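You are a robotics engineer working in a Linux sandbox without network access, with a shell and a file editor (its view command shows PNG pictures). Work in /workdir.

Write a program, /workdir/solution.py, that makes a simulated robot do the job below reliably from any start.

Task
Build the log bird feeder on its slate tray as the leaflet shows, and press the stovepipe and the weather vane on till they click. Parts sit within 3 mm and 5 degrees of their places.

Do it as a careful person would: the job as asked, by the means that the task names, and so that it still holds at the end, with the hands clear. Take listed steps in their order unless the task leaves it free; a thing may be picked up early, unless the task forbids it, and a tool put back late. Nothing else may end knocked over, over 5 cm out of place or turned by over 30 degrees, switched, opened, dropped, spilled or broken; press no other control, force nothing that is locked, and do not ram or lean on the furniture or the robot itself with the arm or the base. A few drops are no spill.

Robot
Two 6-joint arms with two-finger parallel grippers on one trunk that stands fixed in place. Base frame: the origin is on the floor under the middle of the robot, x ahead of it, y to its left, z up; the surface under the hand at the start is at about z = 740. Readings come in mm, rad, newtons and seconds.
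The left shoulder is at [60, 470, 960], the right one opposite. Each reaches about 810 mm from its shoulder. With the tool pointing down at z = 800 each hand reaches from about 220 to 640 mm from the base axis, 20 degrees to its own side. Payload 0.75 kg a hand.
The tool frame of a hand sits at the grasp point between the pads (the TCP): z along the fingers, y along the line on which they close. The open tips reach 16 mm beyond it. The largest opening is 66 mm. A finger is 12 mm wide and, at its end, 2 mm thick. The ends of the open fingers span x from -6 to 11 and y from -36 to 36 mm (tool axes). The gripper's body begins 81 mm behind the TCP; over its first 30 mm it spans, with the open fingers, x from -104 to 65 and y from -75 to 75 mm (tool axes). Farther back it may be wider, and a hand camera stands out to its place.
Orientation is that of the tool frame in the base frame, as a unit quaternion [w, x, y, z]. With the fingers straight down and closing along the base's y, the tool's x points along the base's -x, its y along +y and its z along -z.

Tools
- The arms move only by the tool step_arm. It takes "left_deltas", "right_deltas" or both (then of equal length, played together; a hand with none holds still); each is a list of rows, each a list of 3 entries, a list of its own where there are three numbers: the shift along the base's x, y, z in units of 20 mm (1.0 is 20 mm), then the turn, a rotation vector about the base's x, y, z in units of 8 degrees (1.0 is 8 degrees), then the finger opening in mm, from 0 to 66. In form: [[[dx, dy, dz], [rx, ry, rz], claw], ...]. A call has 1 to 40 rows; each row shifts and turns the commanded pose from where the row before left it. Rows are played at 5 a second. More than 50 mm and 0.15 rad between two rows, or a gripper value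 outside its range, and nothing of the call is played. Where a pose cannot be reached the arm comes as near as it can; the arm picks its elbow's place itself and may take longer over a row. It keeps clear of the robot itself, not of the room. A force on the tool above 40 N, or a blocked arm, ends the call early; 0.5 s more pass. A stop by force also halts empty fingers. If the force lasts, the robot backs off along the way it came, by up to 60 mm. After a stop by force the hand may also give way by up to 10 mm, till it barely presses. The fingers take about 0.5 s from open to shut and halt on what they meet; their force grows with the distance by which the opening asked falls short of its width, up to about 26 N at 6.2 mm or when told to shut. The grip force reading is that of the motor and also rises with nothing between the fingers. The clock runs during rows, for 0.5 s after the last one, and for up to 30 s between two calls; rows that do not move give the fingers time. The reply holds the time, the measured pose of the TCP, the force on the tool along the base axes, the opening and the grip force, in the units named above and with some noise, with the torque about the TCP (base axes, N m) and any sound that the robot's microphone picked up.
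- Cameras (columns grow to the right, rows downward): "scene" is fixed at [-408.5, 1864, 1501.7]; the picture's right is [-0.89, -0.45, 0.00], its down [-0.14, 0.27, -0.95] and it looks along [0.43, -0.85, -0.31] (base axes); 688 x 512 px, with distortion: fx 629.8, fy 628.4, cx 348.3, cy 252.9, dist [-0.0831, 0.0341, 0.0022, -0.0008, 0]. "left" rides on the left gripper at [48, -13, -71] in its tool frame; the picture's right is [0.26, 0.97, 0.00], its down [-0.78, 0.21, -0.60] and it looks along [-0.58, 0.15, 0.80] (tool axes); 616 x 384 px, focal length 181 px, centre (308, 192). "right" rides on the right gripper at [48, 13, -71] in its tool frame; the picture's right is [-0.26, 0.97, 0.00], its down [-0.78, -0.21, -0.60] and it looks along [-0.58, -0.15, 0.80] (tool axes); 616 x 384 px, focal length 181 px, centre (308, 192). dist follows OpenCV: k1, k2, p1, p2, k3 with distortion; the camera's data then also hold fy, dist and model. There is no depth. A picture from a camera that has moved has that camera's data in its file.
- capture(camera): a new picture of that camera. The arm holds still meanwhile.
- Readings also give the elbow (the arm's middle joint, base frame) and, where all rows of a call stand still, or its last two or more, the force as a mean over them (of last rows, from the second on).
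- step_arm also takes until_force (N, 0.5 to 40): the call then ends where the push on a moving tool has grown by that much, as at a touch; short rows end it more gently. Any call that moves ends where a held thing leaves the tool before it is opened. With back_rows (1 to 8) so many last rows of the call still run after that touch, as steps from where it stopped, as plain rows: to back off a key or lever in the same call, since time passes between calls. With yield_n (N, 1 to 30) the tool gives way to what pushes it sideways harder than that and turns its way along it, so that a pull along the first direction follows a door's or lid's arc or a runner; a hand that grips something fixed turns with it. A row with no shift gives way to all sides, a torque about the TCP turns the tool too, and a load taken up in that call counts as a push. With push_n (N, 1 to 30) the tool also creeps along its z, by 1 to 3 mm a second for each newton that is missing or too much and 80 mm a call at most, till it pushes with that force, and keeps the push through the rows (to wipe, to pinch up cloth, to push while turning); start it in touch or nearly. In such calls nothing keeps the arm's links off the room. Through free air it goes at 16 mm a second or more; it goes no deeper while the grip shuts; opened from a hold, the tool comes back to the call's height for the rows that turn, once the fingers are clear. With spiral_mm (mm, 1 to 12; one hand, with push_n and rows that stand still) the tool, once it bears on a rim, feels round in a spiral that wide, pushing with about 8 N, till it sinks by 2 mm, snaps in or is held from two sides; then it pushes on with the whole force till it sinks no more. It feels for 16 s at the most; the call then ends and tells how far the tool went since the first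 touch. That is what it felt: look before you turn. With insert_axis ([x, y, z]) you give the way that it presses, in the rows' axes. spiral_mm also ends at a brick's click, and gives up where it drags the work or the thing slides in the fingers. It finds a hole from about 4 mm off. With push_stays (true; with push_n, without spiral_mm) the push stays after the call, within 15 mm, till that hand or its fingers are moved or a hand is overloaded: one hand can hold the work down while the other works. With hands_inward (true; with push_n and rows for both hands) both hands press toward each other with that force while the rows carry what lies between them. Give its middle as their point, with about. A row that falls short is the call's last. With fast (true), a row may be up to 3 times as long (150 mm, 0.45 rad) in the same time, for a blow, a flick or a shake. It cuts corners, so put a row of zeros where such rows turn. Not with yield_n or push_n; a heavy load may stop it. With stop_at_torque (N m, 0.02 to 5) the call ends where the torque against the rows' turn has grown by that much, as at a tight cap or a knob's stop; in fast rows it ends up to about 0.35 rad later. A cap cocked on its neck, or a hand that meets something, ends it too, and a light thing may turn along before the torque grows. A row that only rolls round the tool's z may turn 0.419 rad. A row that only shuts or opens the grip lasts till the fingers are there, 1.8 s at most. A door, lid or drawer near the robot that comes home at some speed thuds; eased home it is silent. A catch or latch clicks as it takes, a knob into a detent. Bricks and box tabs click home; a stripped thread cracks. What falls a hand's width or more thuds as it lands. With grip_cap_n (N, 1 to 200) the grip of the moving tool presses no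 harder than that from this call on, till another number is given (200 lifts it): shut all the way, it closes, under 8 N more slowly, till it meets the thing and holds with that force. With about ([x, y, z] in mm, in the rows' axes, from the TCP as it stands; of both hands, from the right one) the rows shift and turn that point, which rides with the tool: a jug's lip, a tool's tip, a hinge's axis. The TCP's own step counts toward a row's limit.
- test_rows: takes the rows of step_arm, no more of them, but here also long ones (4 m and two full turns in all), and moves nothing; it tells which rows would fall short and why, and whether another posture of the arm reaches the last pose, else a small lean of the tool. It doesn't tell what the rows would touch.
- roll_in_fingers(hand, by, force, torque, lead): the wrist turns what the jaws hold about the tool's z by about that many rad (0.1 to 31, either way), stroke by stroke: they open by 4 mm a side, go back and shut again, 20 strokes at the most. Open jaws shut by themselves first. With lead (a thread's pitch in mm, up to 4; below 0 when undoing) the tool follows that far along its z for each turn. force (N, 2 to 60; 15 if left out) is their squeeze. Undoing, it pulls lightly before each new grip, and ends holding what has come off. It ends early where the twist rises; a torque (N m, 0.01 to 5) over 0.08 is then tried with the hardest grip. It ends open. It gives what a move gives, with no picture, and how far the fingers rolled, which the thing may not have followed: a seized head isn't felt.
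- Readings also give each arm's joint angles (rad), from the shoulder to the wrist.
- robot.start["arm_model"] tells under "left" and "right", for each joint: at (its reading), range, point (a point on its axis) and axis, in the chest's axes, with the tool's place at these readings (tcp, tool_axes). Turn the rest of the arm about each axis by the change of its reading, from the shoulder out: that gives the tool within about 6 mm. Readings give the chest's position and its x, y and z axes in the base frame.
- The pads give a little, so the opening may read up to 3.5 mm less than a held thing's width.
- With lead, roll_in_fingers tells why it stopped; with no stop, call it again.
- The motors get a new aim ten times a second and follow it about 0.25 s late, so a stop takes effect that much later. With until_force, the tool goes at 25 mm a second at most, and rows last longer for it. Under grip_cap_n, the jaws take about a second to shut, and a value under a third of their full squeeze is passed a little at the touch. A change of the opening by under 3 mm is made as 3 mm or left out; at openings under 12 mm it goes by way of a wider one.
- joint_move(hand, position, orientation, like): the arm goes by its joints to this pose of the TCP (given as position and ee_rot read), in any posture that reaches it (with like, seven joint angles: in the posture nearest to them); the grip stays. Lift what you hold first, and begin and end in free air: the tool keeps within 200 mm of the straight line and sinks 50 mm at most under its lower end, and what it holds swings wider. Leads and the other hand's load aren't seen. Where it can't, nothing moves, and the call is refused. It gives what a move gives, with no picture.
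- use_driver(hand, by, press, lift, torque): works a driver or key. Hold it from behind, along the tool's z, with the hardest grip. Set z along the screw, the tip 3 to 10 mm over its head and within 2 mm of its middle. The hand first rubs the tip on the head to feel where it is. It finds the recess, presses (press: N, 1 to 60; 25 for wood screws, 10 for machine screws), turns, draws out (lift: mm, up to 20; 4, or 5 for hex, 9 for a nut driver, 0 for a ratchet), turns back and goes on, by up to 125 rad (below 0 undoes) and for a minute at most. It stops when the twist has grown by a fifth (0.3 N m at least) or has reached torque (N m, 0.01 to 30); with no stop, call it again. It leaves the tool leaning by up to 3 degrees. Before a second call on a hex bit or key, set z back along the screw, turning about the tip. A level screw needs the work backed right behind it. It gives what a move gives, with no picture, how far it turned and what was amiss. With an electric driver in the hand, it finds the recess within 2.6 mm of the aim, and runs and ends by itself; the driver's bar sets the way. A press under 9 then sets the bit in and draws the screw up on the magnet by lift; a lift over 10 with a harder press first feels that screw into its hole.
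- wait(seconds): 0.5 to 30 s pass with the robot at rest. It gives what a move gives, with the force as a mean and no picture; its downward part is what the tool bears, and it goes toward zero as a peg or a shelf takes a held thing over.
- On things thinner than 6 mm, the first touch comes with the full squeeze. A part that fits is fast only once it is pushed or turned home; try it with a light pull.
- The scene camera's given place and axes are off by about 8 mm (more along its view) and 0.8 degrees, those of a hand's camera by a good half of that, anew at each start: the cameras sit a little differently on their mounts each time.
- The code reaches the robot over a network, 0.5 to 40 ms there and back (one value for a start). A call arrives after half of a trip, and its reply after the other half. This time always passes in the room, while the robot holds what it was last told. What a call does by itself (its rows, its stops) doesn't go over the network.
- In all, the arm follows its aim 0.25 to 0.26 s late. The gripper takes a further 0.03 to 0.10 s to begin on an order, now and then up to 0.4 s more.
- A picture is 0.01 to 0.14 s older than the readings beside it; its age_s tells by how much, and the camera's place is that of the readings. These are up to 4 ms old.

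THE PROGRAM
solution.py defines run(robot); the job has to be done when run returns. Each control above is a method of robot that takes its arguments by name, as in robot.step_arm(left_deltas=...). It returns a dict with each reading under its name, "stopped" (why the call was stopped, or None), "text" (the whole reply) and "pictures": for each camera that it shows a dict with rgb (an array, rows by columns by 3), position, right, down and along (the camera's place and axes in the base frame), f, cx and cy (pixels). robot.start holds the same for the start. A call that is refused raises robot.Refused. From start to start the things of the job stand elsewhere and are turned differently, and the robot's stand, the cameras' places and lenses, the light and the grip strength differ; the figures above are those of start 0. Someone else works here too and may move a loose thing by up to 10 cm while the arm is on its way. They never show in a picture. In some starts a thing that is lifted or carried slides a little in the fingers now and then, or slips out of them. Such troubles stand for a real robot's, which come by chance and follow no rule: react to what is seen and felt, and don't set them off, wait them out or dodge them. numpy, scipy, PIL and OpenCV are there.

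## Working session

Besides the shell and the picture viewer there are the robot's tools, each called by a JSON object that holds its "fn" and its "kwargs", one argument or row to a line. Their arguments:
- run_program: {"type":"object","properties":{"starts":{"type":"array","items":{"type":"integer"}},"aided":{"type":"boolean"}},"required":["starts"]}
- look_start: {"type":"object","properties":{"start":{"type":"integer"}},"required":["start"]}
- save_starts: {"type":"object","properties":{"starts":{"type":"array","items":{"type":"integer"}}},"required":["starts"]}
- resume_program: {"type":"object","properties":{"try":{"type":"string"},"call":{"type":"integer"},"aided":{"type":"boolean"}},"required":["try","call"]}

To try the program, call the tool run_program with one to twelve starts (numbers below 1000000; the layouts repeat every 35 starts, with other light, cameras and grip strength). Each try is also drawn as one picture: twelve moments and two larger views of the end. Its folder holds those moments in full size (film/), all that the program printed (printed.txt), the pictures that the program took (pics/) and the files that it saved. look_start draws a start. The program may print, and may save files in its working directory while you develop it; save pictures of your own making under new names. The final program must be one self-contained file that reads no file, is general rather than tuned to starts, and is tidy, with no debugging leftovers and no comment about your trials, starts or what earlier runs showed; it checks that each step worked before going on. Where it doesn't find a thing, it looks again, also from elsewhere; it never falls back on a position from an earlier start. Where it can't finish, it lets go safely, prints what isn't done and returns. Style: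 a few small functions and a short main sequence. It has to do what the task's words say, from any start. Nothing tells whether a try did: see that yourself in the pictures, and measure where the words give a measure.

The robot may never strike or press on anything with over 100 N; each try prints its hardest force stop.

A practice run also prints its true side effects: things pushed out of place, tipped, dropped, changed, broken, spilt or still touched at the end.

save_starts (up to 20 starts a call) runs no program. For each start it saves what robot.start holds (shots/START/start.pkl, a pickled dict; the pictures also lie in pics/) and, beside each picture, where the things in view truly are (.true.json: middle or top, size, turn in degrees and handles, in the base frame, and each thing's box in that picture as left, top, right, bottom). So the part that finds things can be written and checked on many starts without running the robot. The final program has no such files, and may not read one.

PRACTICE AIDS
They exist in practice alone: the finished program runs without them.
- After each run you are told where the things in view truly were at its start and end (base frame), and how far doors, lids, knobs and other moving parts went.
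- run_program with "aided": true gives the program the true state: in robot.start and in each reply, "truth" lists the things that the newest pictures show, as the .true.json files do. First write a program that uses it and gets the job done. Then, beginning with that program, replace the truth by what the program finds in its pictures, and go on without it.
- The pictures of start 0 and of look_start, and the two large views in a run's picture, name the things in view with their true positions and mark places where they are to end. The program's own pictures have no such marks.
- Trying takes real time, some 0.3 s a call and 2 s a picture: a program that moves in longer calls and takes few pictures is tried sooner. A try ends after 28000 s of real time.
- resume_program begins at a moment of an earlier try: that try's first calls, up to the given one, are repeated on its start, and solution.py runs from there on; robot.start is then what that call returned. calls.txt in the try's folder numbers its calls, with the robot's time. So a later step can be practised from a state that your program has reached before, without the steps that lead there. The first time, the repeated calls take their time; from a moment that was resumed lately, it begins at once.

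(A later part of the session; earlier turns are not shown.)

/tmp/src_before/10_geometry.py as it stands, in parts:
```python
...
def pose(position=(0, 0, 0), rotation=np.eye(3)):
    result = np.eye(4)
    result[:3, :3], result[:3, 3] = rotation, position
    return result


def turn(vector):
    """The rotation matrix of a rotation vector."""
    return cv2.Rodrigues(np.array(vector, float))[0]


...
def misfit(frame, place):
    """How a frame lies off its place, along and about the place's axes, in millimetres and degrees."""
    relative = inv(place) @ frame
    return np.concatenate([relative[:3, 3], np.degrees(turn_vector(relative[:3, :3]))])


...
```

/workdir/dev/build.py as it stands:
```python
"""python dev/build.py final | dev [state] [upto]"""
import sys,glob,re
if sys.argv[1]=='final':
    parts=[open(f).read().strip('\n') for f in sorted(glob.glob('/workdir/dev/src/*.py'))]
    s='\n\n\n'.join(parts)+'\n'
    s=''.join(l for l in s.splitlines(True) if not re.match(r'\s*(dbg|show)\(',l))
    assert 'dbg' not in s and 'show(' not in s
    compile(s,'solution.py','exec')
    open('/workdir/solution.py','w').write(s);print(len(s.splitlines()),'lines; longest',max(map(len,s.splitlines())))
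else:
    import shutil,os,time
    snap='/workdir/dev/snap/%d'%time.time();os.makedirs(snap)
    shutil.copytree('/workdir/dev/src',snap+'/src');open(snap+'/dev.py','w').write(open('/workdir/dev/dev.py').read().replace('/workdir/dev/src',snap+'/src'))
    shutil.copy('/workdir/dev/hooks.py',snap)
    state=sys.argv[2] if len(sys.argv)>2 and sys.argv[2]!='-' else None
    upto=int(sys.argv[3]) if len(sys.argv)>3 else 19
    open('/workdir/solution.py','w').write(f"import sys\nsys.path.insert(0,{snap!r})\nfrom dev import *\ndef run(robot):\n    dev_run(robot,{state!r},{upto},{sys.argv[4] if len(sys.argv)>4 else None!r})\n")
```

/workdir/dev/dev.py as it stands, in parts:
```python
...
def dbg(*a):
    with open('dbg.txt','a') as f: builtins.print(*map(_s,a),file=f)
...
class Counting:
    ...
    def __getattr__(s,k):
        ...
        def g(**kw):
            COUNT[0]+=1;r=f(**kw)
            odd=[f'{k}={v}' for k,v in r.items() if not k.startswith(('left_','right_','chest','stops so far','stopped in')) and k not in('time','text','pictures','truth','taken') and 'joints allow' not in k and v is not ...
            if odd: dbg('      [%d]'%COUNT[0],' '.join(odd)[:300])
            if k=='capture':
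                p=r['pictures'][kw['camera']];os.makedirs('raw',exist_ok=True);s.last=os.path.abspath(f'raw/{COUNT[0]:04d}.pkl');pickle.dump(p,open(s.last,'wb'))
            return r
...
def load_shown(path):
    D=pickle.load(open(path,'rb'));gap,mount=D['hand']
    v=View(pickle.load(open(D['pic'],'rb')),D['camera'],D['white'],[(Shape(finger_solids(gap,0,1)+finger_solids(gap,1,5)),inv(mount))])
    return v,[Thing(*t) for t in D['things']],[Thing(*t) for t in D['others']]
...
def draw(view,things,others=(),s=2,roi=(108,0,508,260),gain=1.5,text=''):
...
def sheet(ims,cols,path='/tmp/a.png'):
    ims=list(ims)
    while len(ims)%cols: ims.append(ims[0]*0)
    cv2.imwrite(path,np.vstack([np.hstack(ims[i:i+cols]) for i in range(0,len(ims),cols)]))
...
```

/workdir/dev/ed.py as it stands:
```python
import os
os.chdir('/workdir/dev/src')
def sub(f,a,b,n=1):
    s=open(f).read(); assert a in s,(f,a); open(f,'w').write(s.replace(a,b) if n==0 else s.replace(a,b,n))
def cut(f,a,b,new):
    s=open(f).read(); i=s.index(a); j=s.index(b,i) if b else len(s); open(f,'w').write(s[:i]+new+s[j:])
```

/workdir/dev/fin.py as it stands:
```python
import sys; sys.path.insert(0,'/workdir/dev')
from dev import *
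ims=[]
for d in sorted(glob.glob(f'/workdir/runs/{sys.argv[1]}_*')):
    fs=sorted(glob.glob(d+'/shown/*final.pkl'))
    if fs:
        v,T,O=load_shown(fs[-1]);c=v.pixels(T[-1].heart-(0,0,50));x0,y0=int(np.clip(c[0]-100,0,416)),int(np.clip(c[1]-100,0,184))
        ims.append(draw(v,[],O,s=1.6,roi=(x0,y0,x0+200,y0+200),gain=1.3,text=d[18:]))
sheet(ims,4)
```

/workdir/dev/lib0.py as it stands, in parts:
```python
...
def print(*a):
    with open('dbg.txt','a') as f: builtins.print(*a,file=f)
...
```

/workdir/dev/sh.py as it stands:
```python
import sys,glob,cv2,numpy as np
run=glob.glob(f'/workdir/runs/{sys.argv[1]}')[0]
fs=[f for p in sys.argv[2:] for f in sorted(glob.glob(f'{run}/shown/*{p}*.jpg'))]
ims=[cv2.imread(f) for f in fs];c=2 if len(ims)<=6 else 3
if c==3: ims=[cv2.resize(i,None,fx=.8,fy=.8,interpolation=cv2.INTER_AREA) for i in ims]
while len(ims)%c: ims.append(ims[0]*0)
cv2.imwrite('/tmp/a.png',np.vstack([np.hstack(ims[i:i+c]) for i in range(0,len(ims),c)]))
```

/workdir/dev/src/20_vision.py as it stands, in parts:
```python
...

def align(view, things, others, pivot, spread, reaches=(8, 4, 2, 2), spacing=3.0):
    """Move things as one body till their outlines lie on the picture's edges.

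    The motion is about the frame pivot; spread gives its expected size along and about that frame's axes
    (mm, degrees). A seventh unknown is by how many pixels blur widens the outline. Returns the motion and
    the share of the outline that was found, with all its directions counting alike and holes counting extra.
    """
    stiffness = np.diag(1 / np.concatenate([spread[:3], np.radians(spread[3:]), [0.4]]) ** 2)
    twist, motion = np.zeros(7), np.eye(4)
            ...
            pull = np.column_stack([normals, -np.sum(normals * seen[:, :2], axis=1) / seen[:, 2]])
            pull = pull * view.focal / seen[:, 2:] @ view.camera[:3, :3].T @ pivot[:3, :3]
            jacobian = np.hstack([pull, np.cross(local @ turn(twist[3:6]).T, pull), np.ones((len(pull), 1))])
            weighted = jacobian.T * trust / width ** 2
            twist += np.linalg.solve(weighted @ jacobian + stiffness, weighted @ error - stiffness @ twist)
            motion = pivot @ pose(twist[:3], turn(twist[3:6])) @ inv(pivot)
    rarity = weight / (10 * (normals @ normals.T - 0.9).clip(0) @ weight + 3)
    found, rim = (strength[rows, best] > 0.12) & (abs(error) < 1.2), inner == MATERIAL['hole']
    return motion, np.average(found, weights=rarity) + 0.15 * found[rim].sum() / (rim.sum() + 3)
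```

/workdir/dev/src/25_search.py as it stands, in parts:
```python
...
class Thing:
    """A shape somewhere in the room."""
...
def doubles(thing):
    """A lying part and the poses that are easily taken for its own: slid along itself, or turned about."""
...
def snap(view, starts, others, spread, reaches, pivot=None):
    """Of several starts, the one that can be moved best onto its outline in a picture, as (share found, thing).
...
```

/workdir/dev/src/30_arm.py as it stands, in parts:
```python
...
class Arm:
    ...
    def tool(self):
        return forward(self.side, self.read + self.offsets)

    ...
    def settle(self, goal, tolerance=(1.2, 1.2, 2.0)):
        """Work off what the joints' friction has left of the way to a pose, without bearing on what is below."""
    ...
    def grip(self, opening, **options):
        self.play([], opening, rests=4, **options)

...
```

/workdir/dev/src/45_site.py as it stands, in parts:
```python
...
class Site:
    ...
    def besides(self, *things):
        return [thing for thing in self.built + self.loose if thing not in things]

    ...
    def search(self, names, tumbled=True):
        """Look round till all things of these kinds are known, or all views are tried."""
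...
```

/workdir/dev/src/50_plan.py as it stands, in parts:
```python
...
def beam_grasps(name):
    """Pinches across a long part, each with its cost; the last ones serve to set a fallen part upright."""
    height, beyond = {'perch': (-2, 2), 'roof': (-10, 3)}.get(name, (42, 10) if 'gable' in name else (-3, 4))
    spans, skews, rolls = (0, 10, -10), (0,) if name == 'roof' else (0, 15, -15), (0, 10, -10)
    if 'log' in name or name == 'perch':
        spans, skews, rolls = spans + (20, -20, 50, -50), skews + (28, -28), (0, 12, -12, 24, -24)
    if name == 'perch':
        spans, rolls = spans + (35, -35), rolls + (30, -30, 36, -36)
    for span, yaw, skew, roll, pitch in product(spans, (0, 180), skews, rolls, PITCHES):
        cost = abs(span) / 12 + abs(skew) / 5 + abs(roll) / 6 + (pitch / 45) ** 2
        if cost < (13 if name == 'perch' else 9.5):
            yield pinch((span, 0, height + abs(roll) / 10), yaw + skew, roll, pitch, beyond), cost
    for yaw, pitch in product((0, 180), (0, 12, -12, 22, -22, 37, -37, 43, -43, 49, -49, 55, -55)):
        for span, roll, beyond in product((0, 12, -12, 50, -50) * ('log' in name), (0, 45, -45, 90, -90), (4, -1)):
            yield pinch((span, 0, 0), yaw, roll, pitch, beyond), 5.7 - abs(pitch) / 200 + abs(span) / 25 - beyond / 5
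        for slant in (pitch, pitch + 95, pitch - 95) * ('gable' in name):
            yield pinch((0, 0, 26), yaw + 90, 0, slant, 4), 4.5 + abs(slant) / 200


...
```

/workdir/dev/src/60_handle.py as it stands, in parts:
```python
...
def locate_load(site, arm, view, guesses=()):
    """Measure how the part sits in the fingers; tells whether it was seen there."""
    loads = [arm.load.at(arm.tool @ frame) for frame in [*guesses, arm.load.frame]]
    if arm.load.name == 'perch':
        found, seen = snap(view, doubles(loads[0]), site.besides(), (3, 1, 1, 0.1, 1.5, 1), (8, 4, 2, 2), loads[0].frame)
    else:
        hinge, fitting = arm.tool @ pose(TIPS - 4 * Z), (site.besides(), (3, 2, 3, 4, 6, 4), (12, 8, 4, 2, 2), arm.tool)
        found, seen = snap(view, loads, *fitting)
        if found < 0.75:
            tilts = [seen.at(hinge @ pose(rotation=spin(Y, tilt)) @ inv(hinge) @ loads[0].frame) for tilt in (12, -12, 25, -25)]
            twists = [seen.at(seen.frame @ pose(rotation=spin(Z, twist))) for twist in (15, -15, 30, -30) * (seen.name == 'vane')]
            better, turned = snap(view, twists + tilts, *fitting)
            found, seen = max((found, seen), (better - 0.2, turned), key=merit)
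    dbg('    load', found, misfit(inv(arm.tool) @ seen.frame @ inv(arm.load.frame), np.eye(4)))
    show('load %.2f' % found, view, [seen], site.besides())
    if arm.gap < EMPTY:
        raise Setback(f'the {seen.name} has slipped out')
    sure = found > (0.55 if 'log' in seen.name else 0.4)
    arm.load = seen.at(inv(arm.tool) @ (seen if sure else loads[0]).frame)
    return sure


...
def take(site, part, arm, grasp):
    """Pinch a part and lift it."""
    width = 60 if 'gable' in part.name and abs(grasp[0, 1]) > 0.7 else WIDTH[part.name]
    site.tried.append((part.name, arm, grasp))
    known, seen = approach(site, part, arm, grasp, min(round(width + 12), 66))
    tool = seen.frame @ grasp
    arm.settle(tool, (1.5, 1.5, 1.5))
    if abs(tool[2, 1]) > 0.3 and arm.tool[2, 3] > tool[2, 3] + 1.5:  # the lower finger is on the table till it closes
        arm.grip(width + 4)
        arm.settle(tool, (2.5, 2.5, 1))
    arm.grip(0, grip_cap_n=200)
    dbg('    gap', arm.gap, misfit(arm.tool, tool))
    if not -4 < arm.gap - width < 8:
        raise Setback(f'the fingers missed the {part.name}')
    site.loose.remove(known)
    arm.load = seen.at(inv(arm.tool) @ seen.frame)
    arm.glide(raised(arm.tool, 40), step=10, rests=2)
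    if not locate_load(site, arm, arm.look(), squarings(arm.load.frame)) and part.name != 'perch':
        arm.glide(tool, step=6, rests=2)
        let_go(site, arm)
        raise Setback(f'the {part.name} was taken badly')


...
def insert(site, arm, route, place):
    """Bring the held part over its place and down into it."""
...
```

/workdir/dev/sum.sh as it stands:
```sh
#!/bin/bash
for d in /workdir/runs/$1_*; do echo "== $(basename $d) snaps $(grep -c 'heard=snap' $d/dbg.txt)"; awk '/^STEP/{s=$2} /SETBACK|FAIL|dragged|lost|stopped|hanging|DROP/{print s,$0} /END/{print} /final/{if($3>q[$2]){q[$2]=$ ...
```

```bash
cd /workdir; dev/sum.sh 043 14 | grep -v "stopped="; python dev/fin.py 043
```

```text
== 043_start2001 snaps 2
1 16 SETBACK the roof is not on its pins
1 18 SETBACK the vane has moved
1 END call 539 t 1714 cpu 110
1  final vane 0.87 [-0.1 -0.1 -0.1 -0.3 -0.3 -1.0]
1  final pipe 0.62 [0.2 0.1 -0.2 -0.3 0.4 -0.0]
1  final roof 0.88 [0.0 0.6 0.1 -1.0 -0.1 -0.5]
== 043_start2003 snaps 2
1 0 SETBACK the perch does not lie in its cradles
2 0 SETBACK the perch has moved
1 0 SETBACK the perch does not lie in its cradles
1 0 SETBACK the perch has moved
1 9 SETBACK the short log is not where it was
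1 11 SETBACK the long log has moved
1 12 SETBACK the short log has moved
1 13 SETBACK the short log has moved
1 18 lost vane [598.3 -137.3 748.0]
1 18 SETBACK the vane is not where it was
1 18 SETBACK the vane has moved
1 END call 679 t 2306 cpu 148
1  final vane 0.84 [-0.4 -0.1 0.0 -0.2 0.1 1.4]
1  final pipe 0.65 [0.4 0.1 -0.2 0.2 0.3 0.1]
== 043_start2004 snaps 2
1 6 lost long log [337.3 311.0 752.2]
1 6 SETBACK the long log is not where it was
1 6 hanging 0.46 [-2.2 9.8 1.0 -1.8 -1.6 10.1]
1 18 SETBACK the vane has moved
1 END call 600 t 1711 cpu 132
1  final vane 0.87 [0.1 -0.2 0.2 -0.4 -0.2 -0.5]
1  final pipe 0.65 [0.5 -0.0 0.2 -0.0 0.5 -0.0]
1  final roof 0.91 [-0.5 -0.3 -0.1 0.5 -0.4 0.4]
== 043_start2023 snaps 2
1 2 SETBACK the long log is not where it was
1 18 SETBACK the vane has moved
1 END call 511 t 1515 cpu 109
1  final vane 0.81 [0.4 -0.3 -0.3 -0.1 -0.4 1.7]
1  final pipe 0.53 [0.0 -0.2 -0.6 -0.1 0.5 -0.2]
1  final roof 0.85 [-1.0 -0.4 0.0 0.8 -0.2 0.1]
== 043_start2024 snaps 2
1 12 SETBACK the short log cannot reach its place as it is held
1 17 SETBACK the pipe is not on its pins
1 18 SETBACK the vane is not where it was
1 18 SETBACK stopped in row 5 (right hand): the held thing left the tool; the commanded pose is now the measured
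1 18 SETBACK the vane has moved
1 END call 644 t 2335 cpu 125
1  final vane 0.85 [-0.2 0.0 -0.2 -0.2 0.1 0.4]
1  final pipe 0.66 [-0.1 0.3 -1.0 -0.4 -0.0 -0.0]
1  final roof 0.91 [0.2 0.7 0.2 -1.0 -0.2 -0.4]
== 043_start2029 snaps 0
1 6 lost long log [618.2 301.2 751.8]
1 6 SETBACK the long log is not where it was
1 6 hanging 0.36 [-9.5 1.2 -2.8 -0.1 -0.0 -0.0]
1 6 hanging 0.52 [-11.6 9.0 -0.6 4.2 -3.2 10.1]
1 11 SETBACK the fingers missed the long log
1 11 lost long log [208.8 207.3 752.2]
1 11 SETBACK the long log is not where it was
1 11 hanging 0.38 [9.6 0.5 -2.3 -0.2 0.6 -0.3]
1 11 hanging 0.39 [-1.0 -0.1 37.6 1.0 0.0 -1.4]
1 11 FAILURE no long log was found
== 043_start2031 snaps 2
1 18 lost vane [642.1 -125.5 748.1]
1 18 SETBACK the vane is not where it was
1 18 lost vane [641.9 -126.0 748.0]
2 18 SETBACK the vane is not where it was
1 END call 553 t 1717 cpu 136
1  final vane 0.79 [-0.3 -0.2 -0.1 -0.1 0.5 -3.3]
1  final pipe 0.64 [0.1 0.0 -0.8 -0.3 0.3 0.1]
1  final roof 0.85 [-0.2 0.5 0.1 -0.9 -0.2 -0.0]
== 043_start2034 snaps 2
1 6 lost long log [463.8 317.5 751.2]
1 6 SETBACK the long log is not where it was
1 6 hanging 0.38 [-9.6 0.5 -3.0 -0.4 -1.4 2.0]
1 6 hanging 0.27 [0.1 0.8 -3.9 0.2 0.5 0.4]
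2 16 SETBACK the roof is not on its pins
1 END call 618 t 1895 cpu 127
1  final vane 0.74 [0.4 0.1 0.0 -0.2 -0.5 -0.4]
1  final pipe 0.41 [0.0 0.3 -0.0 -0.5 0.4 -0.0]
1  final roof 0.90 [0.4 -0.9 0.6 0.9 -0.2 0.1]
```

View /tmp/a.png

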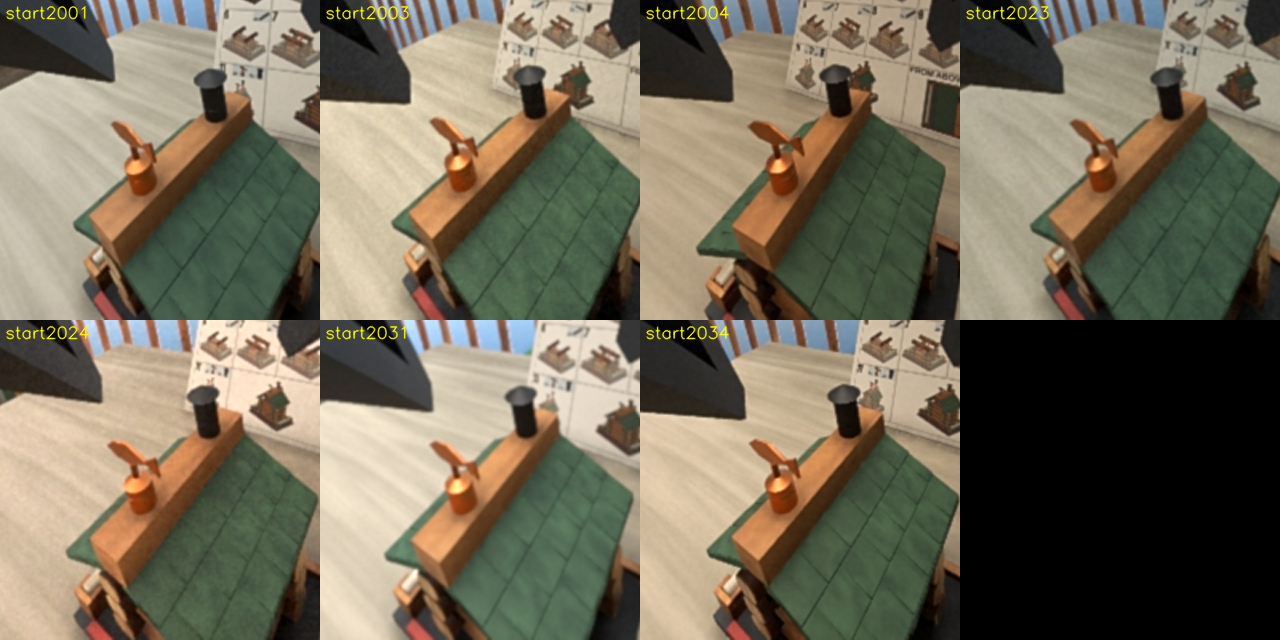

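```bash
cd /workdir; awk '/^STEP 11/{p=1} p' runs/043_start2029/dbg.txt | grep -v "sight\|inspect\|rival" | cut -c1-150 | head -30; ls runs/043_start2029/shown | grep "pick.jpg" | tail -2; python dev/sh.py 043_start2029 $(ls runs/043_start2029/shown | grep "pick.jpg" | tail -2 | sed 's/.jpg//'); cat runs/043_start2029/printed.txt | tail -5;  awk '/^STEP 18/{p=1} p' runs/043_start2031/dbg.txt | grep -v "settle\|push\|sight" | cut -c1-130 | tail -22
```

```text
STEP 11 long log call 325 t 830 cpu 72
  start long log [208.3 209.3 752.1] left cost 10.8 grasp 5.9 staged
      [326] head pan, tilt=[-0.108, 1.084]
    look 0.92 [-2.0 -0.6 -1.3 0.1 0.5 0.2]
      [328] head pan, tilt=[-0.108, 1.084]
      settle [-3.1 -1.5 -1.6] 4.20
      [329] head pan, tilt=[-0.108, 1.084]
      settle [-3.2 -1.5 -1.4] 8.90
      [330] head pan, tilt=[-0.108, 1.084]
      settle [-3.3 -1.5 -1.3] 12.60
      [331] head pan, tilt=[-0.108, 1.084]
      [332] head pan, tilt=[-0.108, 1.084]
      settle [2.9 0.1 -1.3] 1.70
      [333] head pan, tilt=[-0.108, 1.084]
      settle [-3.5 -2.3 -1.3] 4.10
      [334] head pan, tilt=[-0.108, 1.084]
      settle [-3.0 -0.5 -0.8] 5.80
      [335] head pan, tilt=[-0.108, 1.084]
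      [336] head pan, tilt=[-0.108, 1.084]
    gap 0.00 [2.1 -1.1 -2.1 1.0 0.2 0.2]
  SETBACK the fingers missed the long log
      [337] head pan, tilt=[-0.108, 1.084]
      [338] head pan, tilt=[-0.108, 1.084]
  start long log [208.8 207.3 752.2] left cost 10.7 grasp 5.8 staged
      [339] head pan, tilt=[-0.108, 1.084]
    look 0.15 [-0.3 14.4 12.5 40.4 1.9 -7.5]
    lost long log [208.8 207.3 752.2]
  SETBACK the long log is not where it was
      [341] head pan, tilt=[-0.108, 1.084]
      [342] head pan, tilt=[-0.108, 1.084]
0327_pick.jpg
0340_pick.jpg
FAILURE no long log was found
  SETBACK the vane is not where it was
  start vane [428.4 -307.0 748.7] right cost 1.3 grasp 0.6 direct
    look 0.68 [0.5 -0.4 -0.2 -0.1 -0.0 0.1]
    gap 14.60 [0.5 -0.5 -0.4 -0.0 -0.2 -0.1]
    load 0.88 [1.0 -0.7 -0.7 -0.7 -0.5 0.2]
    load 0.89 [-0.1 -0.1 0.3 -0.0 -0.1 -0.1]
    load 0.91 [-0.0 0.0 0.0 0.0 0.1 -0.1]
    load 0.89 [0.0 0.0 -0.2 0.6 0.8 -0.0]
      thread 0 [0.0 0.0 -8.0] [-2.6 -0.2 -5.4]
    threaded [-0.1 2.6 -5.4 -0.0 -1.1 0.3]
      lower [-2.2 1.4 1.7 0.2 -0.2 0.3]
  press right -0.87 [0.5 -0.0 -0.9]
    vane 0.82 [-0.1 0.5 0.3 -0.4 0.0 -1.5]
    vane 0.82 [0.1 0.5 0.2 -0.2 -0.8 -1.9]
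      [551] heard=snap
END call 553 t 1717 cpu 136
  final roof 0.85 [-0.2 0.5 0.1 -0.9 -0.2 -0.0]
  final pipe 0.45 [0.3 -0.2 0.1 -0.1 -0.5 -0.0]
  final vane 0.79 [-0.3 -0.2 -0.1 -0.1 0.5 -3.3]
  final roof 0.82 [-0.1 -0.3 0.1 0.4 -0.1 0.1]
  final pipe 0.64 [0.1 0.0 -0.8 -0.3 0.3 0.1]
  final vane 0.77 [0.5 -0.2 -0.4 -0.2 -0.4 -2.5]
```

View /tmp/a.png

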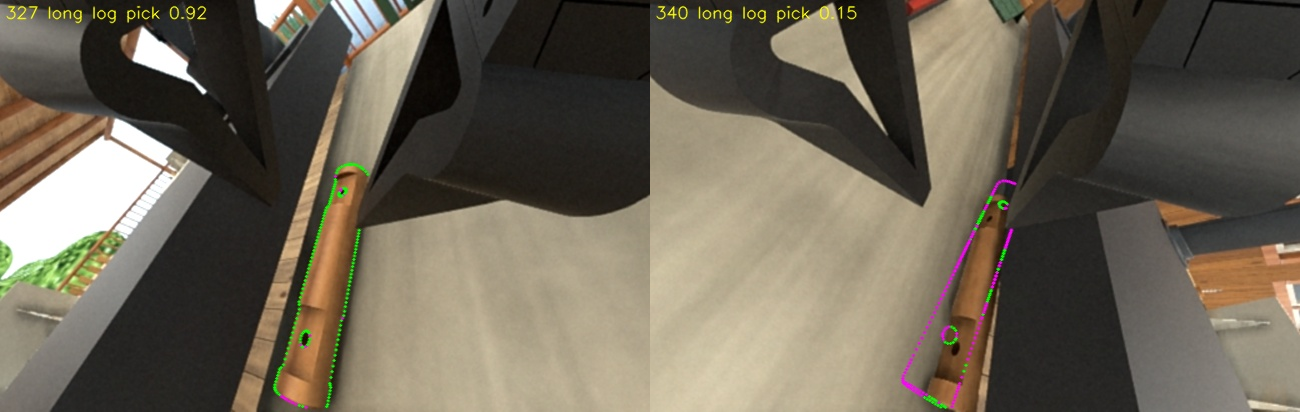

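```bash
cd /workdir; cat > dev/e_.py <<'E'
from ed import *
sub('50_plan.py',"""skews + (28, -28), (0, 12, -12, 24, -24)
    if name == 'perch':
        spans, rolls = spans + (35, -35), rolls + (30, -30, 36, -36)
""","""skews + (28, -28), (0, 12, -12, 24, -24, 36, -36)
    if name == 'perch':
        spans, rolls = spans + (35, -35), rolls + (30, -30)
""")
sub('50_plan.py',"5.7 - abs(pitch) / 200 + abs(span) / 25 - beyond / 5","6.2 - abs(pitch) / 200 + abs(span) / 25 - beyond / 3")
sub('60_handle.py',"""    if abs(tool[2, 1]) > 0.3 and arm.tool[2, 3] > tool[2, 3] + 1.5:  # the lower finger is on the table till it closes
        arm.grip(width + 4)
        arm.settle(tool, (2.5, 2.5, 1))
""","""    if abs(tool[2, 1]) > 0.3:  # the lower finger is near the table, and closing makes room to go deeper
        arm.grip(round(width + 6))
        arm.settle(tool @ pose((0, 0, 3)), (2, 2, 1))
""")
E
cd dev; python e_.py; cd ..; sed -i "s/and 'joints allow' not in k/and 'joints allow' not in k and 'head pan' not in k/" dev/dev.py;  awk '/^STEP 0/{p=1} /^STEP 1 /{p=0} p' runs/043_start2003/dbg.txt | grep -v "sight\|head pan" | cut -c1-130 | head -70; ls runs/043_start2003/shown | grep "perch.jpg" | head -5
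```

```text
STEP 0 perch call 64 t 205 cpu 35
  start perch [285.9 -125.5 746.4] right cost 0.8 grasp 0.0 direct
    look 0.79 [1.2 2.5 0.2 0.0 -0.2 0.2]
      settle [1.0 -0.9 0.7] 3.90
    gap 10.90 [-0.5 1.9 0.8 -0.1 0.0 0.2]
    load 0.75 [6.2 1.9 -0.4 -0.1 0.5 0.0]
    load 0.85 [15.5 0.0 -0.3 0.0 0.3 0.2]
      settle [0.7 -0.6 -1.5] 6.20
      settle [1.6 -1.1 0.0] 4.20
    nudged -1 right [-1.4 2.9 5.7 0.4 -0.2 0.5]
    perch [2.8 nan]
      settle [0.6 0.4 1.1] 4.30
    nudged 1 right [1.4 0.5 4.3 0.3 -0.2 0.1]
    perch [2.2 nan]
  SETBACK the perch does not lie in its cradles
  start perch [457.8 -49.1 778.0] right cost 4.0 grasp 0.0 direct
    look 0.41 [-14.1 -0.3 0.3 0.0 0.1 -4.7]
  SETBACK the perch has moved
  start perch [443.7 -49.4 778.3] right cost 4.8 grasp 2.0 direct
    look 0.60 [-8.0 -1.0 3.8 -0.0 14.1 -0.5]
  SETBACK the perch has moved
  start perch [435.7 -49.7 782.2] right cost 4.0 grasp 0.9 direct
    look 0.61 [-7.0 1.6 -0.6 -0.1 -0.0 0.5]
      settle [-0.2 0.3 0.7] 4.00
    gap 10.90 [0.1 0.1 1.2 0.1 0.2 0.3]
    load 0.81 [15.5 0.8 -2.5 0.1 0.3 0.1]
    load 0.95 [0.2 0.0 0.4 -0.0 -0.2 -0.1]
      settle [-0.3 -0.2 -2.6] 5.00
      settle [-1.2 0.2 -0.5] 3.60
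    nudged -1 right [0.5 -1.5 -1.1 -0.1 0.1 0.2]
    perch [nan 5.0]
      settle [1.0 0.9 0.3] 3.40
    nudged 1 right [8.5 -3.2 10.8 0.4 -1.4 -0.3]
    perch [nan 4.8]
  SETBACK the perch does not lie in its cradles
  start perch [458.0 -49.2 778.0] right cost 4.9 grasp 0.0 direct
    look 0.74 [15.0 2.4 0.9 0.4 -10.9 -0.1]
  SETBACK the perch has moved
  start perch [473.0 -46.8 778.9] right cost 5.0 grasp 2.1 direct
    look 0.71 [-9.1 -0.2 -0.4 0.0 -0.1 0.2]
      settle [-0.6 0.2 0.7] 2.00
    gap 10.90 [-1.2 0.1 0.7 0.1 -0.1 -0.7]
    load 0.99 [2.1 -2.6 0.5 -11.6 -2.2 1.7]
    load 0.97 [1.1 -0.0 0.1 -0.0 -0.4 -0.0]
      settle [-0.1 1.2 -2.4] 5.30
      settle [0.5 1.6 1.1] 3.40
    nudged -1 right [0.1 -2.0 -1.0 -0.1 0.2 0.0]
    perch [2.0 1.5]
0082_perch.jpg
0089_perch.jpg
0117_perch.jpg
0124_perch.jpg
0148_perch.jpg
```

```bash
cd /workdir; python dev/sh.py 043_start2003 $(ls runs/043_start2003/shown | grep "\(load\|pick\|perch\).jpg" | sed -n '1,3p;4p;9,11p;12p' | sed 's/.jpg//')
```

```text
(no output)
```

View /tmp/a.png

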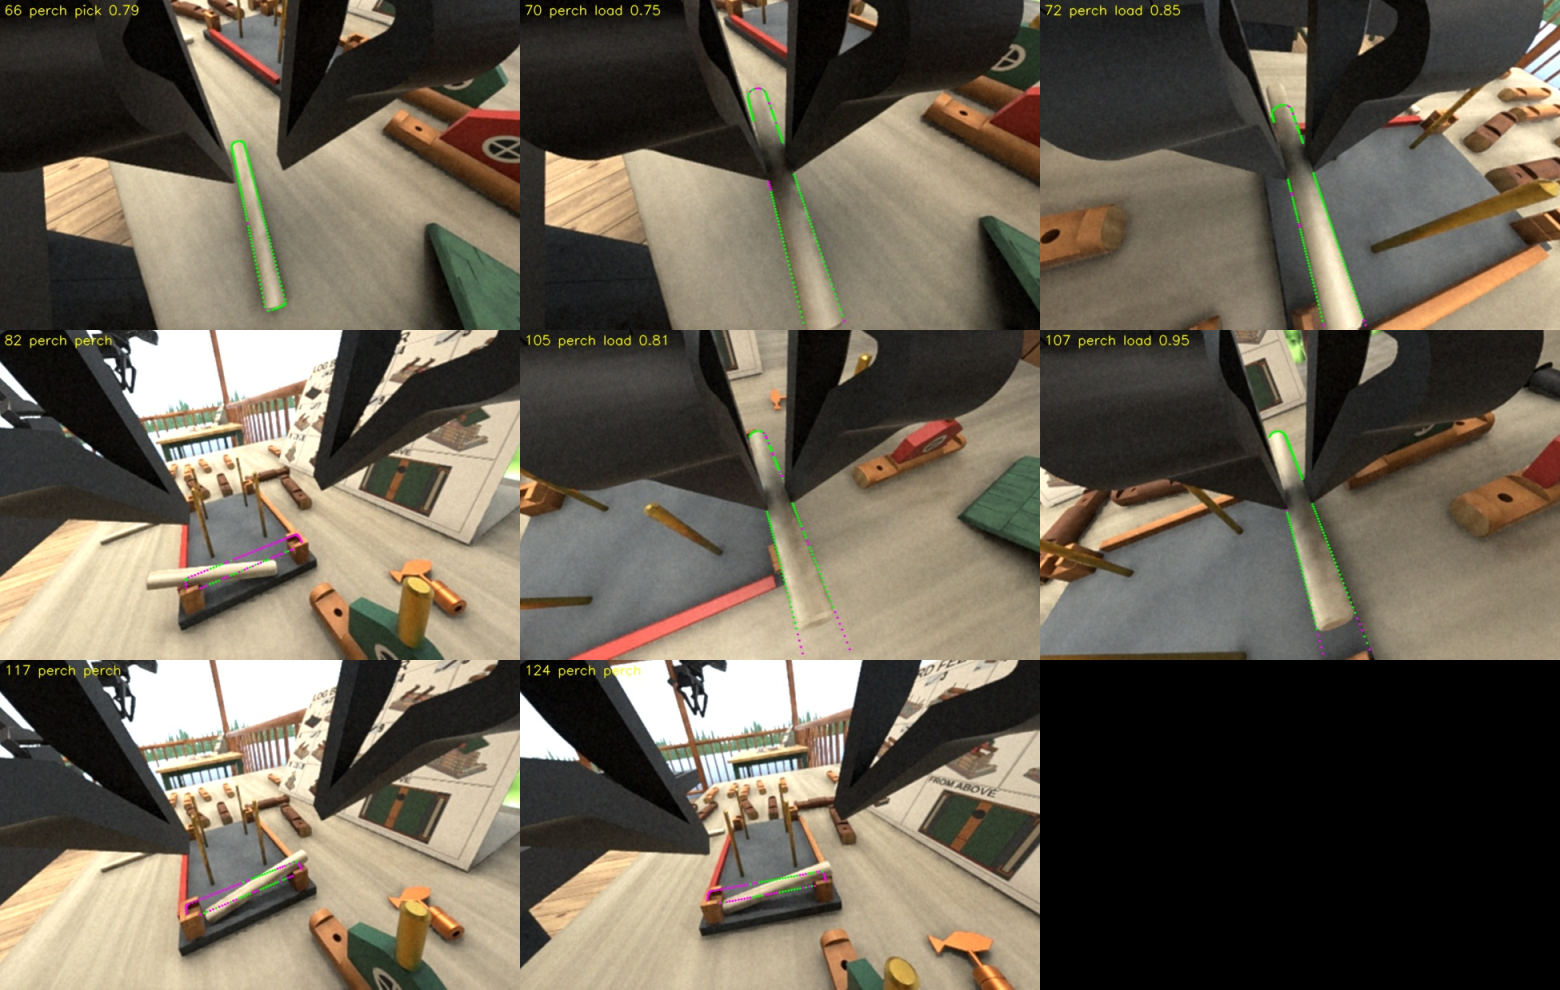

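```bash
cd /workdir; cat > /tmp/t2.py <<'E'
import sys; sys.path.insert(0,'/workdir/dev')
from dev import *
import re
rows=[];n=0
for d in sorted(glob.glob('/workdir/runs/03[3-9]_*')+glob.glob('/workdir/runs/04*_*')):
    if not os.path.exists(d+'/dbg.txt'): continue
    L=[l for l in open(d+'/dbg.txt') if l.startswith('    load')];F=sorted(glob.glob(d+'/shown/*_load.pkl'))
    if len(L)!=len(F): continue
    for l,f in list(zip(L,F))[:14]:
        D=pickle.load(open(f,'rb'))
        if D['things'][0][0]!='perch': continue
        n+=1;v=np.array(re.search(r'\[(.*)\]',l).group(1).split(),float)
        if abs(v[0])>3.5: rows.append((f,l.strip()))
print(n,len(rows))
ims=[]
for f,l in rows:
    v,T,O=load_shown(f);print(f[14:-9],l)
    im=draw(v,T,O,s=1.0,roi=(228,0,388,330),text=f.split('start')[1].split('/')[0]+' '+l.split()[2][1:]);ims.append(im)
sheet(ims,9)
E
python /tmp/t2.py; rm -f dbg.txt
```

```text
305 32
033_start36/shown/0070 load 0.79 [14.4 -0.4 0.1 -0.1 0.1 0.1]
033_start36/shown/0072 load 0.74 [-15.1 0.4 -0.4 -0.0 0.7 0.2]
033_start45/shown/0103 load 0.95 [13.5 -0.5 -3.6 0.0 0.4 0.4]
035_start4/shown/0089 load 0.94 [3.8 1.3 -0.1 -0.2 -1.1 -0.4]
035_start8/shown/0070 load 0.76 [-6.0 0.7 -0.2 0.2 0.9 0.1]
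037_start10/shown/0070 load 0.94 [6.2 -0.5 -2.3 -0.1 1.3 0.5]
037_start12/shown/0126 load 0.84 [6.4 -1.1 -2.0 -0.0 1.2 -0.2]
037_start20/shown/0099 load 0.84 [5.9 0.3 -1.4 0.2 -0.9 0.4]
038_start23/shown/0108 load 0.92 [4.6 -1.7 -0.4 0.0 -0.8 0.1]
038_start24/shown/0092 load 0.94 [4.5 1.9 -4.8 -8.5 1.3 -13.6]
038_start29/shown/0101 load 0.52 [14.2 0.4 -0.5 -0.4 -0.9 0.2]
038_start29/shown/0103 load 0.65 [6.1 -1.0 -0.4 0.0 1.1 -1.1]
038_start29/shown/0132 load 0.52 [-5.2 1.8 0.2 11.9 0.3 0.6]
038_start29/shown/0135 load 0.59 [7.9 0.3 0.3 0.0 -0.4 -0.0]
039_start34/shown/0121 load 0.34 [-9.3 -0.7 8.5 0.2 0.6 -0.2]
039_start9/shown/0073 load 0.94 [14.0 0.3 -0.3 -0.0 0.1 0.3]
039_start9/shown/0102 load 0.69 [14.1 -0.5 0.5 -11.9 -1.3 1.5]
040_start1017/shown/0072 load 0.71 [13.2 0.1 -5.7 -0.0 -0.0 -0.0]
041_start116/shown/0111 load 0.95 [13.8 -2.7 3.2 -30.4 0.0 -6.2]
041_start116/shown/0147 load 0.72 [-5.5 -3.4 0.4 -11.9 -1.2 -2.5]
041_start116/shown/0149 load 0.71 [7.0 -0.2 0.7 -0.1 -1.6 0.3]
042_start2002/shown/0102 load 0.94 [4.5 -0.5 -0.2 -0.0 -0.9 0.3]
042_start2011/shown/0071 load 0.95 [6.3 0.6 -2.2 -0.2 0.9 0.3]
042_start2016/shown/0091 load 0.84 [12.6 -0.4 -5.7 0.1 0.0 -0.0]
042_start2016/shown/0094 load 0.70 [-12.9 -0.2 5.5 0.1 0.5 0.3]
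042_start2030/shown/0101 load 0.75 [11.8 4.2 -8.5 9.7 -0.8 -6.9]
043_start2001/shown/0071 load 0.84 [14.1 0.5 -0.3 -0.1 -0.5 0.2]
043_start2001/shown/0073 load 0.94 [-15.2 0.1 -0.5 -0.0 1.1 -0.0]
043_start2003/shown/0070 load 0.75 [6.2 1.9 -0.4 -0.1 0.5 0.0]
043_start2003/shown/0072 load 0.85 [15.5 0.0 -0.3 0.0 0.3 0.2]
043_start2003/shown/0105 load 0.81 [15.5 0.8 -2.5 0.1 0.3 0.1]
043_start2034/shown/0097 load 0.90 [5.5 3.8 -2.2 -0.2 1.1 0.4]
```

View /tmp/a.png

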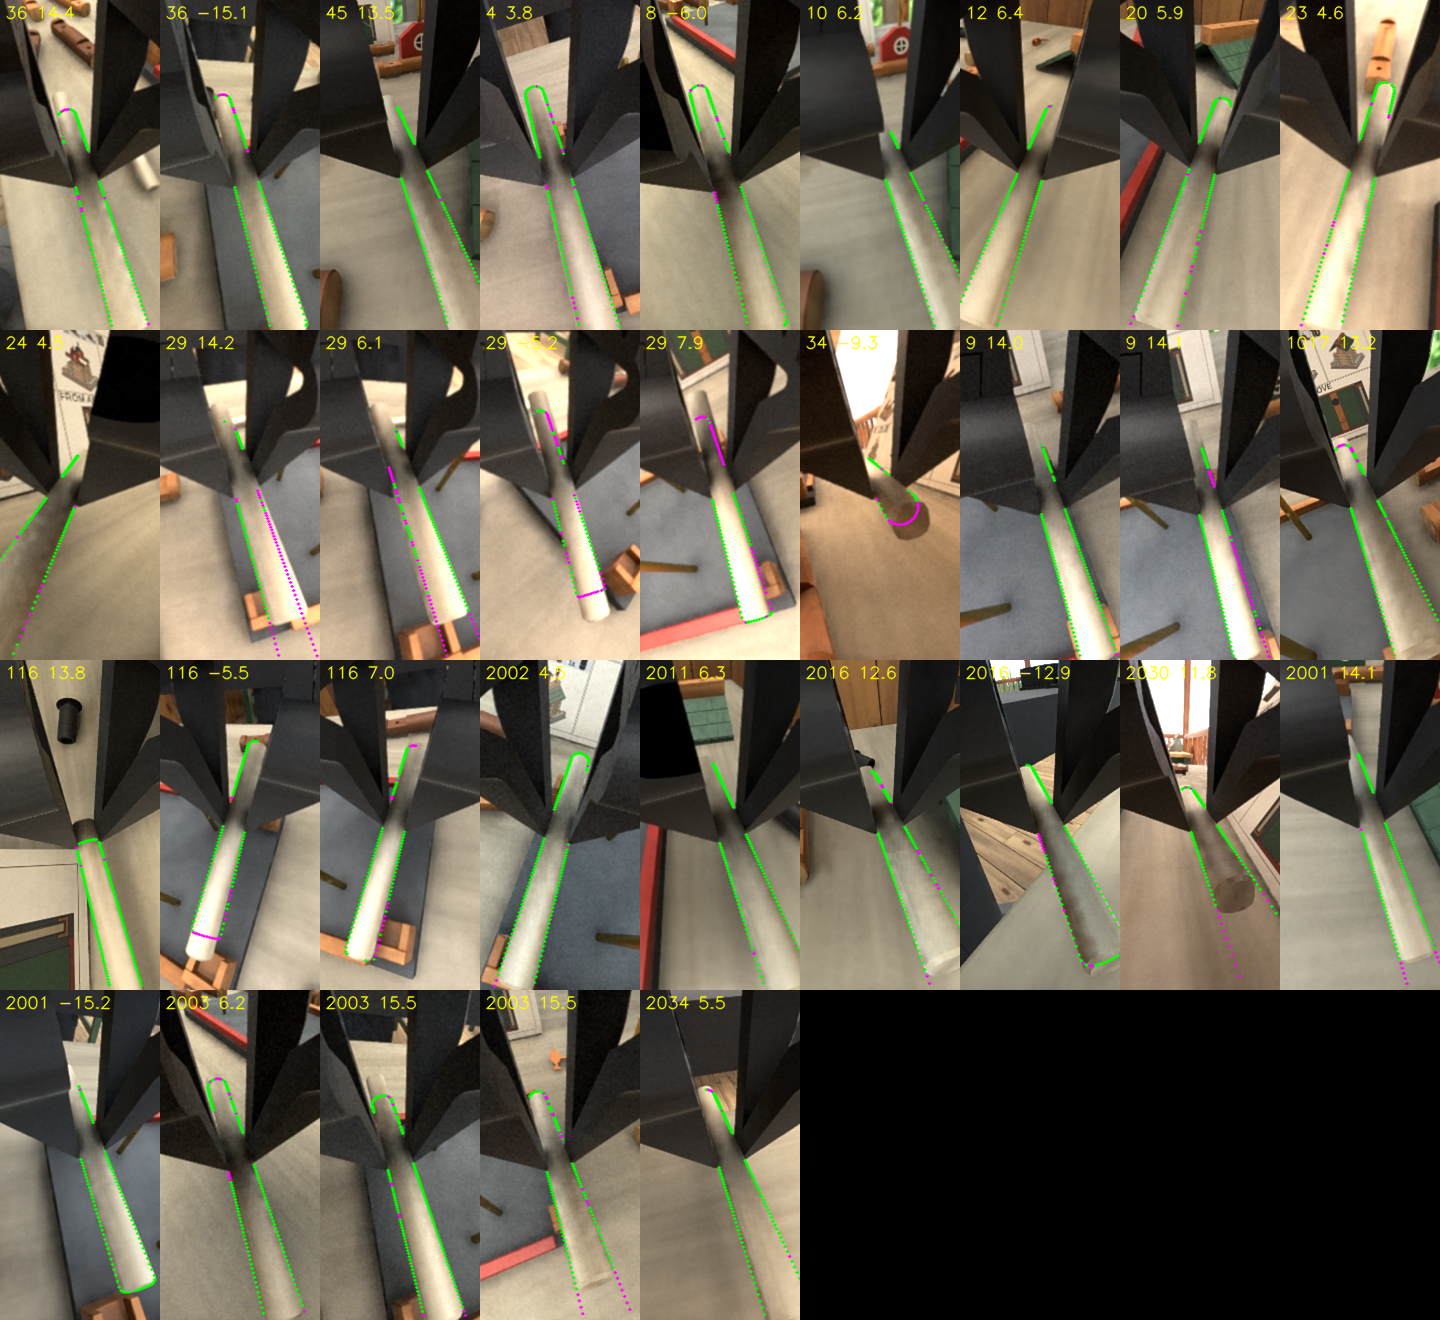

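```bash
cd /workdir; cat > /tmp/t3.py <<'E'
import sys; sys.path.insert(0,'/workdir/dev')
from dev import *
import re,dev,inspect as I
from multiprocessing import Pool
src=open('/workdir/dev/src/20_vision.py').read();src=src[src.index('def align'):].replace('def align','def align2').replace("return motion, np.average(found, weights=rarity) +","return motion, found @ rarity +")
exec(src)
jobs=[]
for d in sorted(glob.glob('/workdir/runs/03[5-9]_*')+glob.glob('/workdir/runs/04*_*')):
    if not os.path.exists(d+'/dbg.txt'): continue
    T=[l for l in open(d+'/dbg.txt') if l.startswith(('    load','    gap','    look','  start'))];F=sorted(glob.glob(d+'/shown/*_load.pkl'))
    idx=[i for i,l in enumerate(T) if l.startswith('    load')]
    if len(idx)!=len(F): continue
    for k,(i,f) in list(enumerate(zip(idx,F)))[:14]:
        if not(T[i-1].startswith('    gap') and 'perch' in T[i-3] and float(T[i-3].split('grasp')[1].split()[0])<2.5 and float(T[i-2].split()[1])>0.72): continue
        D=pickle.load(open(f,'rb'));v=np.array(re.search(r'\[(.*)\]',T[i]).group(1).split(),float)
        tool=D['camera']@inv(D['hand'][1]);load=inv(pose(v[:3],turn(np.radians(v[3:]))))@inv(tool)@D['things'][0][1]
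        jobs+=[(f,load)]+([(F[k+1],load)] if k+1<len(F) and pickle.load(open(F[k+1],'rb'))['things'][0][0]=='perch' else [])
def one(j):
    f,load=j;v,T,O=load_shown(f);D=pickle.load(open(f,'rb'));true=D['camera']@inv(D['hand'][1])@load;out=[]
    for s in (0,5,-5,10,-10):
        P=Thing('perch',true@pose((s,0,0)));r=[]
        r.append(snap(v,doubles(P),O,(3,1,1,.1,1.5,1),(8,4,2,2),P.frame)[1])
        r.append(snap(v,[P],O,(4,1,1,.1,1.5,1),(12,8,4,2,2),P.frame)[1])
        R=[(align2(v,[t],O,P.frame,(3,1,1,.1,1.5,1),(8,4,2,2)),t,i) for i,t in enumerate(doubles(P))]
        for h in (0.15,0.4):
            (m,q),t,i=max(R,key=lambda x:x[0][1]-h*bool(x[2]));r.append(t.at(m@t.frame))
        out.append([misfit(t.frame,true)[0] for t in r])
    return out
with Pool(2) as p: E=np.array(p.map(one,jobs))
print(E.shape)
for k,n in enumerate(['now','single','sum.15','sum.4']): print(n,[(int((abs(E[:,s,k])>4).sum()),int((abs(E[:,s,k])>7).sum())) for s in range(5)])
E
OMP_NUM_THREADS=1 python /tmp/t3.py; rm -f dbg.txt
```

```text
(220, 5, 4)
now [(25, 11), (50, 35), (57, 35), (63, 53), (72, 64)]
single [(0, 0), (66, 0), (83, 0), (220, 207), (219, 205)]
sum.15 [(16, 5), (32, 11), (30, 14), (42, 33), (39, 30)]
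sum.4 [(7, 1), (39, 4), (35, 11), (57, 49), (52, 43)]
```

```bash
cd /workdir; python - <<'E'
s=open('/tmp/t3.py').read()
s=s.replace('"return motion, found @ rarity +"','"return motion, np.array([found @ rarity,rarity.sum()]) +"').replace("exec(src)","src=src.replace('return motion, 0.0','return motion, np.array([0,1.])');exec(src)")
a=s.index("        r.append(snap(v,doubles");b=s.index("        R=[(align2")
s=s[:a]+s[b:]
s=s.replace("for h in (0.15,0.4):","for fl,h in V:").replace("x[0][1]-h*bool","x[0][1][0]/max(x[0][1][1],fl)-h*bool").replace("jobs=[]","jobs=[];V=[(0,.12),(0,.2),(3,.04),(3,.12),(4,.04),(4,.12),(4,.2)]").replace("['now','single','sum.15','sum.4']","V")
open('/tmp/t4.py','w').write(s)
E
OMP_NUM_THREADS=1 python /tmp/t4.py; rm -f dbg.txt
```

```text
(220, 5, 7)
(0, 0.12) [(13, 6), (47, 29), (63, 28), (82, 73), (87, 80)]
(0, 0.2) [(3, 1), (48, 21), (64, 19), (112, 104), (112, 105)]
(3, 0.04) [(17, 8), (37, 20), (43, 27), (65, 58), (58, 48)]
(3, 0.12) [(7, 2), (38, 11), (53, 18), (83, 76), (84, 75)]
(4, 0.04) [(15, 6), (30, 10), (24, 11), (43, 34), (42, 31)]
(4, 0.12) [(4, 2), (40, 3), (34, 5), (74, 68), (68, 58)]
(4, 0.2) [(0, 0), (51, 1), (57, 4), (109, 104), (104, 98)]
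```

```bash
cd /workdir; cat > dev/e_.py <<'E'
from ed import *
sub('60_handle.py',"snap(view, doubles(loads[0]), site.besides(), (3, 1, 1, 0.1, 1.5, 1), (8, 4, 2, 2), loads[0].frame)","snap(view, loads[:1], site.besides(), (4, 1, 1, 0.1, 1.5, 1), (12, 8, 4, 2, 2), loads[0].frame)")
E
cd dev; python e_.py; cd ..; OMP_NUM_THREADS=1 timeout 570 python dev/sim.py 1 2>&1 | cut -c1-120; python dev/build.py dev; rm -f dbg.txt
```

```text
 0  16s p g>p[10.7/2.7]>p l l s s l l s s l l s s g r R I v>v  | 
 1  17s p p l l s s l l s s l l[10.3/4.1] s s[14.1/8.4]>s g r R I v[18.9/5.3]>v>v  | 
 2  10s p p l l s s l l s s l l s s g r R I v[14.9/3.1]>v>v  | 
 3  14s p p[8.1/3.1]>p l>l l s s l l s s l l s s[11.5/4.4]>s g r R I v>v  | 
 4  17s p p>p l l s s l l s s l l[16.2/4.8]^l s>s s g r R I v[11.9/1.1]>v>v  | 
 5  10s p p[9.3/4.0] l l s s l l s s l l s s g r R I v>v  | 
 6  10s p p l l s s l l s s l l s s g r R>R I v>v  | 
 7  17s p p>p l l s s l l s s l l s>s s[10.1/4.1]>s g r R I v[8.8/1.9]>v  | 
 8  12s p p l l s s l l s s l l[8.3/4.0] s s g r R I v[15.9/4.3]>v>v  | 
 9  25s p p l>l l s s l>l l s>s s l>l l s>s s[14.7/6.4]>s g r R I v>v  | 
10  14s p p[11.0/4.1]>p l l s s l l s s l l[14.0/6.9]>l s s g r R I v>v  | 
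11  13s p p[15.2/6.1]>p l l s s l l s s l l s s[9.1/4.0] g r R I v[13.8/1.7]>v>v  | 
12  11s p p l l s s l l s s l l s s g r R I[11.5/4.3]>I v>v  | 
13  10s p p l l s s l l s s l l s s g>g r R I v>v  | 
14  23s p p l>l l s s l>l l s s l>l l s>s s[15.3/9.1]>s g r R I v[13.6/3.1]>v>v  | 
15  32s p p l>l>l l[9.4/1.5]>l s s l>l l>l s s l>l l>l s>s s[11.9/4.9]>s g r R I v[13.8/3.3]>v>v  | 
16  18s p p[9.9/4.1]>p l l s s l l s>s s l l s>s s g r R I v[16.1/5.3]>v>v  | 
17  14s p p l l s s l l s s l l s s[9.4/2.1]>s g r R I v[14.3/3.1]>v>v  | 
18   9s p p l l s s l l s s l l s s[8.2/2.7] g r R I v>v  | 
19  15s p p l l s s l l s s l l s[10.6/6.4]>s s[12.3/6.8]>s g r R I v>v  | 
20  35s D40 p p l l s s l l s s l l s[9.6/4.1]>D100 s s g r R>R I[20.0/10.9] v>v  | 
21  14s p p>p l l s s l l s s l l s s[8.9/4.1] g>g r R>R I v[9.8/1.9]>v  | 
22  16s p p>p l l s s l l s s l l s>s s g r R I v[14.9/4.3]>v>v  | 
23  13s p p l l s s l l s s l l s s[15.2/9.1]>s g r R I[12.2/5.1]>I v>v  | 
24  10s p p[11.5/3.4] l l s s l l s s l l s s g r R I v[13.4/2.3]>v>v  | 
25   9s p p l l s s l l s s l l s s g r R I v>v  | 
26  20s p p[10.0/3.2]>p l l s s l l s>s s l l s>s s[12.7/6.5]>s g r R I[11.0/4.3]>I v>v  | 
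27  14s p p l l s s l l s s l l s s g r R I v[14.3/1.9]>v>v  | 
28  11s p p[11.7/3.4] l l s s l l s s l l[9.4/2.7] s s g r R>R I v[8.3/1.9]>v  | 
29  20s p p l[8.2/2.3] l s s l l s>s s l l s>s s>s g r R>R I v>v  | 
30   9s p p l l s s l l s s l l s s g r R I v[8.8/1.9]>v  | 
31  10s p p l l s s l l s s l l s s g r R I v>v  | 
32  18s p p l l s s l l s s l l s>s s[13.1/6.6]>s g r R I v[9.4/1.9]>v  | 
33  17s p p l l s s l l s s l l s[11.7/4.2]>s s[11.5/5.9]>s g r R I v[22.9/8.3]>v>v  | 
34  14s p p>p l l s s l l s s l[8.5/2.7] l[11.5/6.5]>l s s g r R I v>v  | 
```

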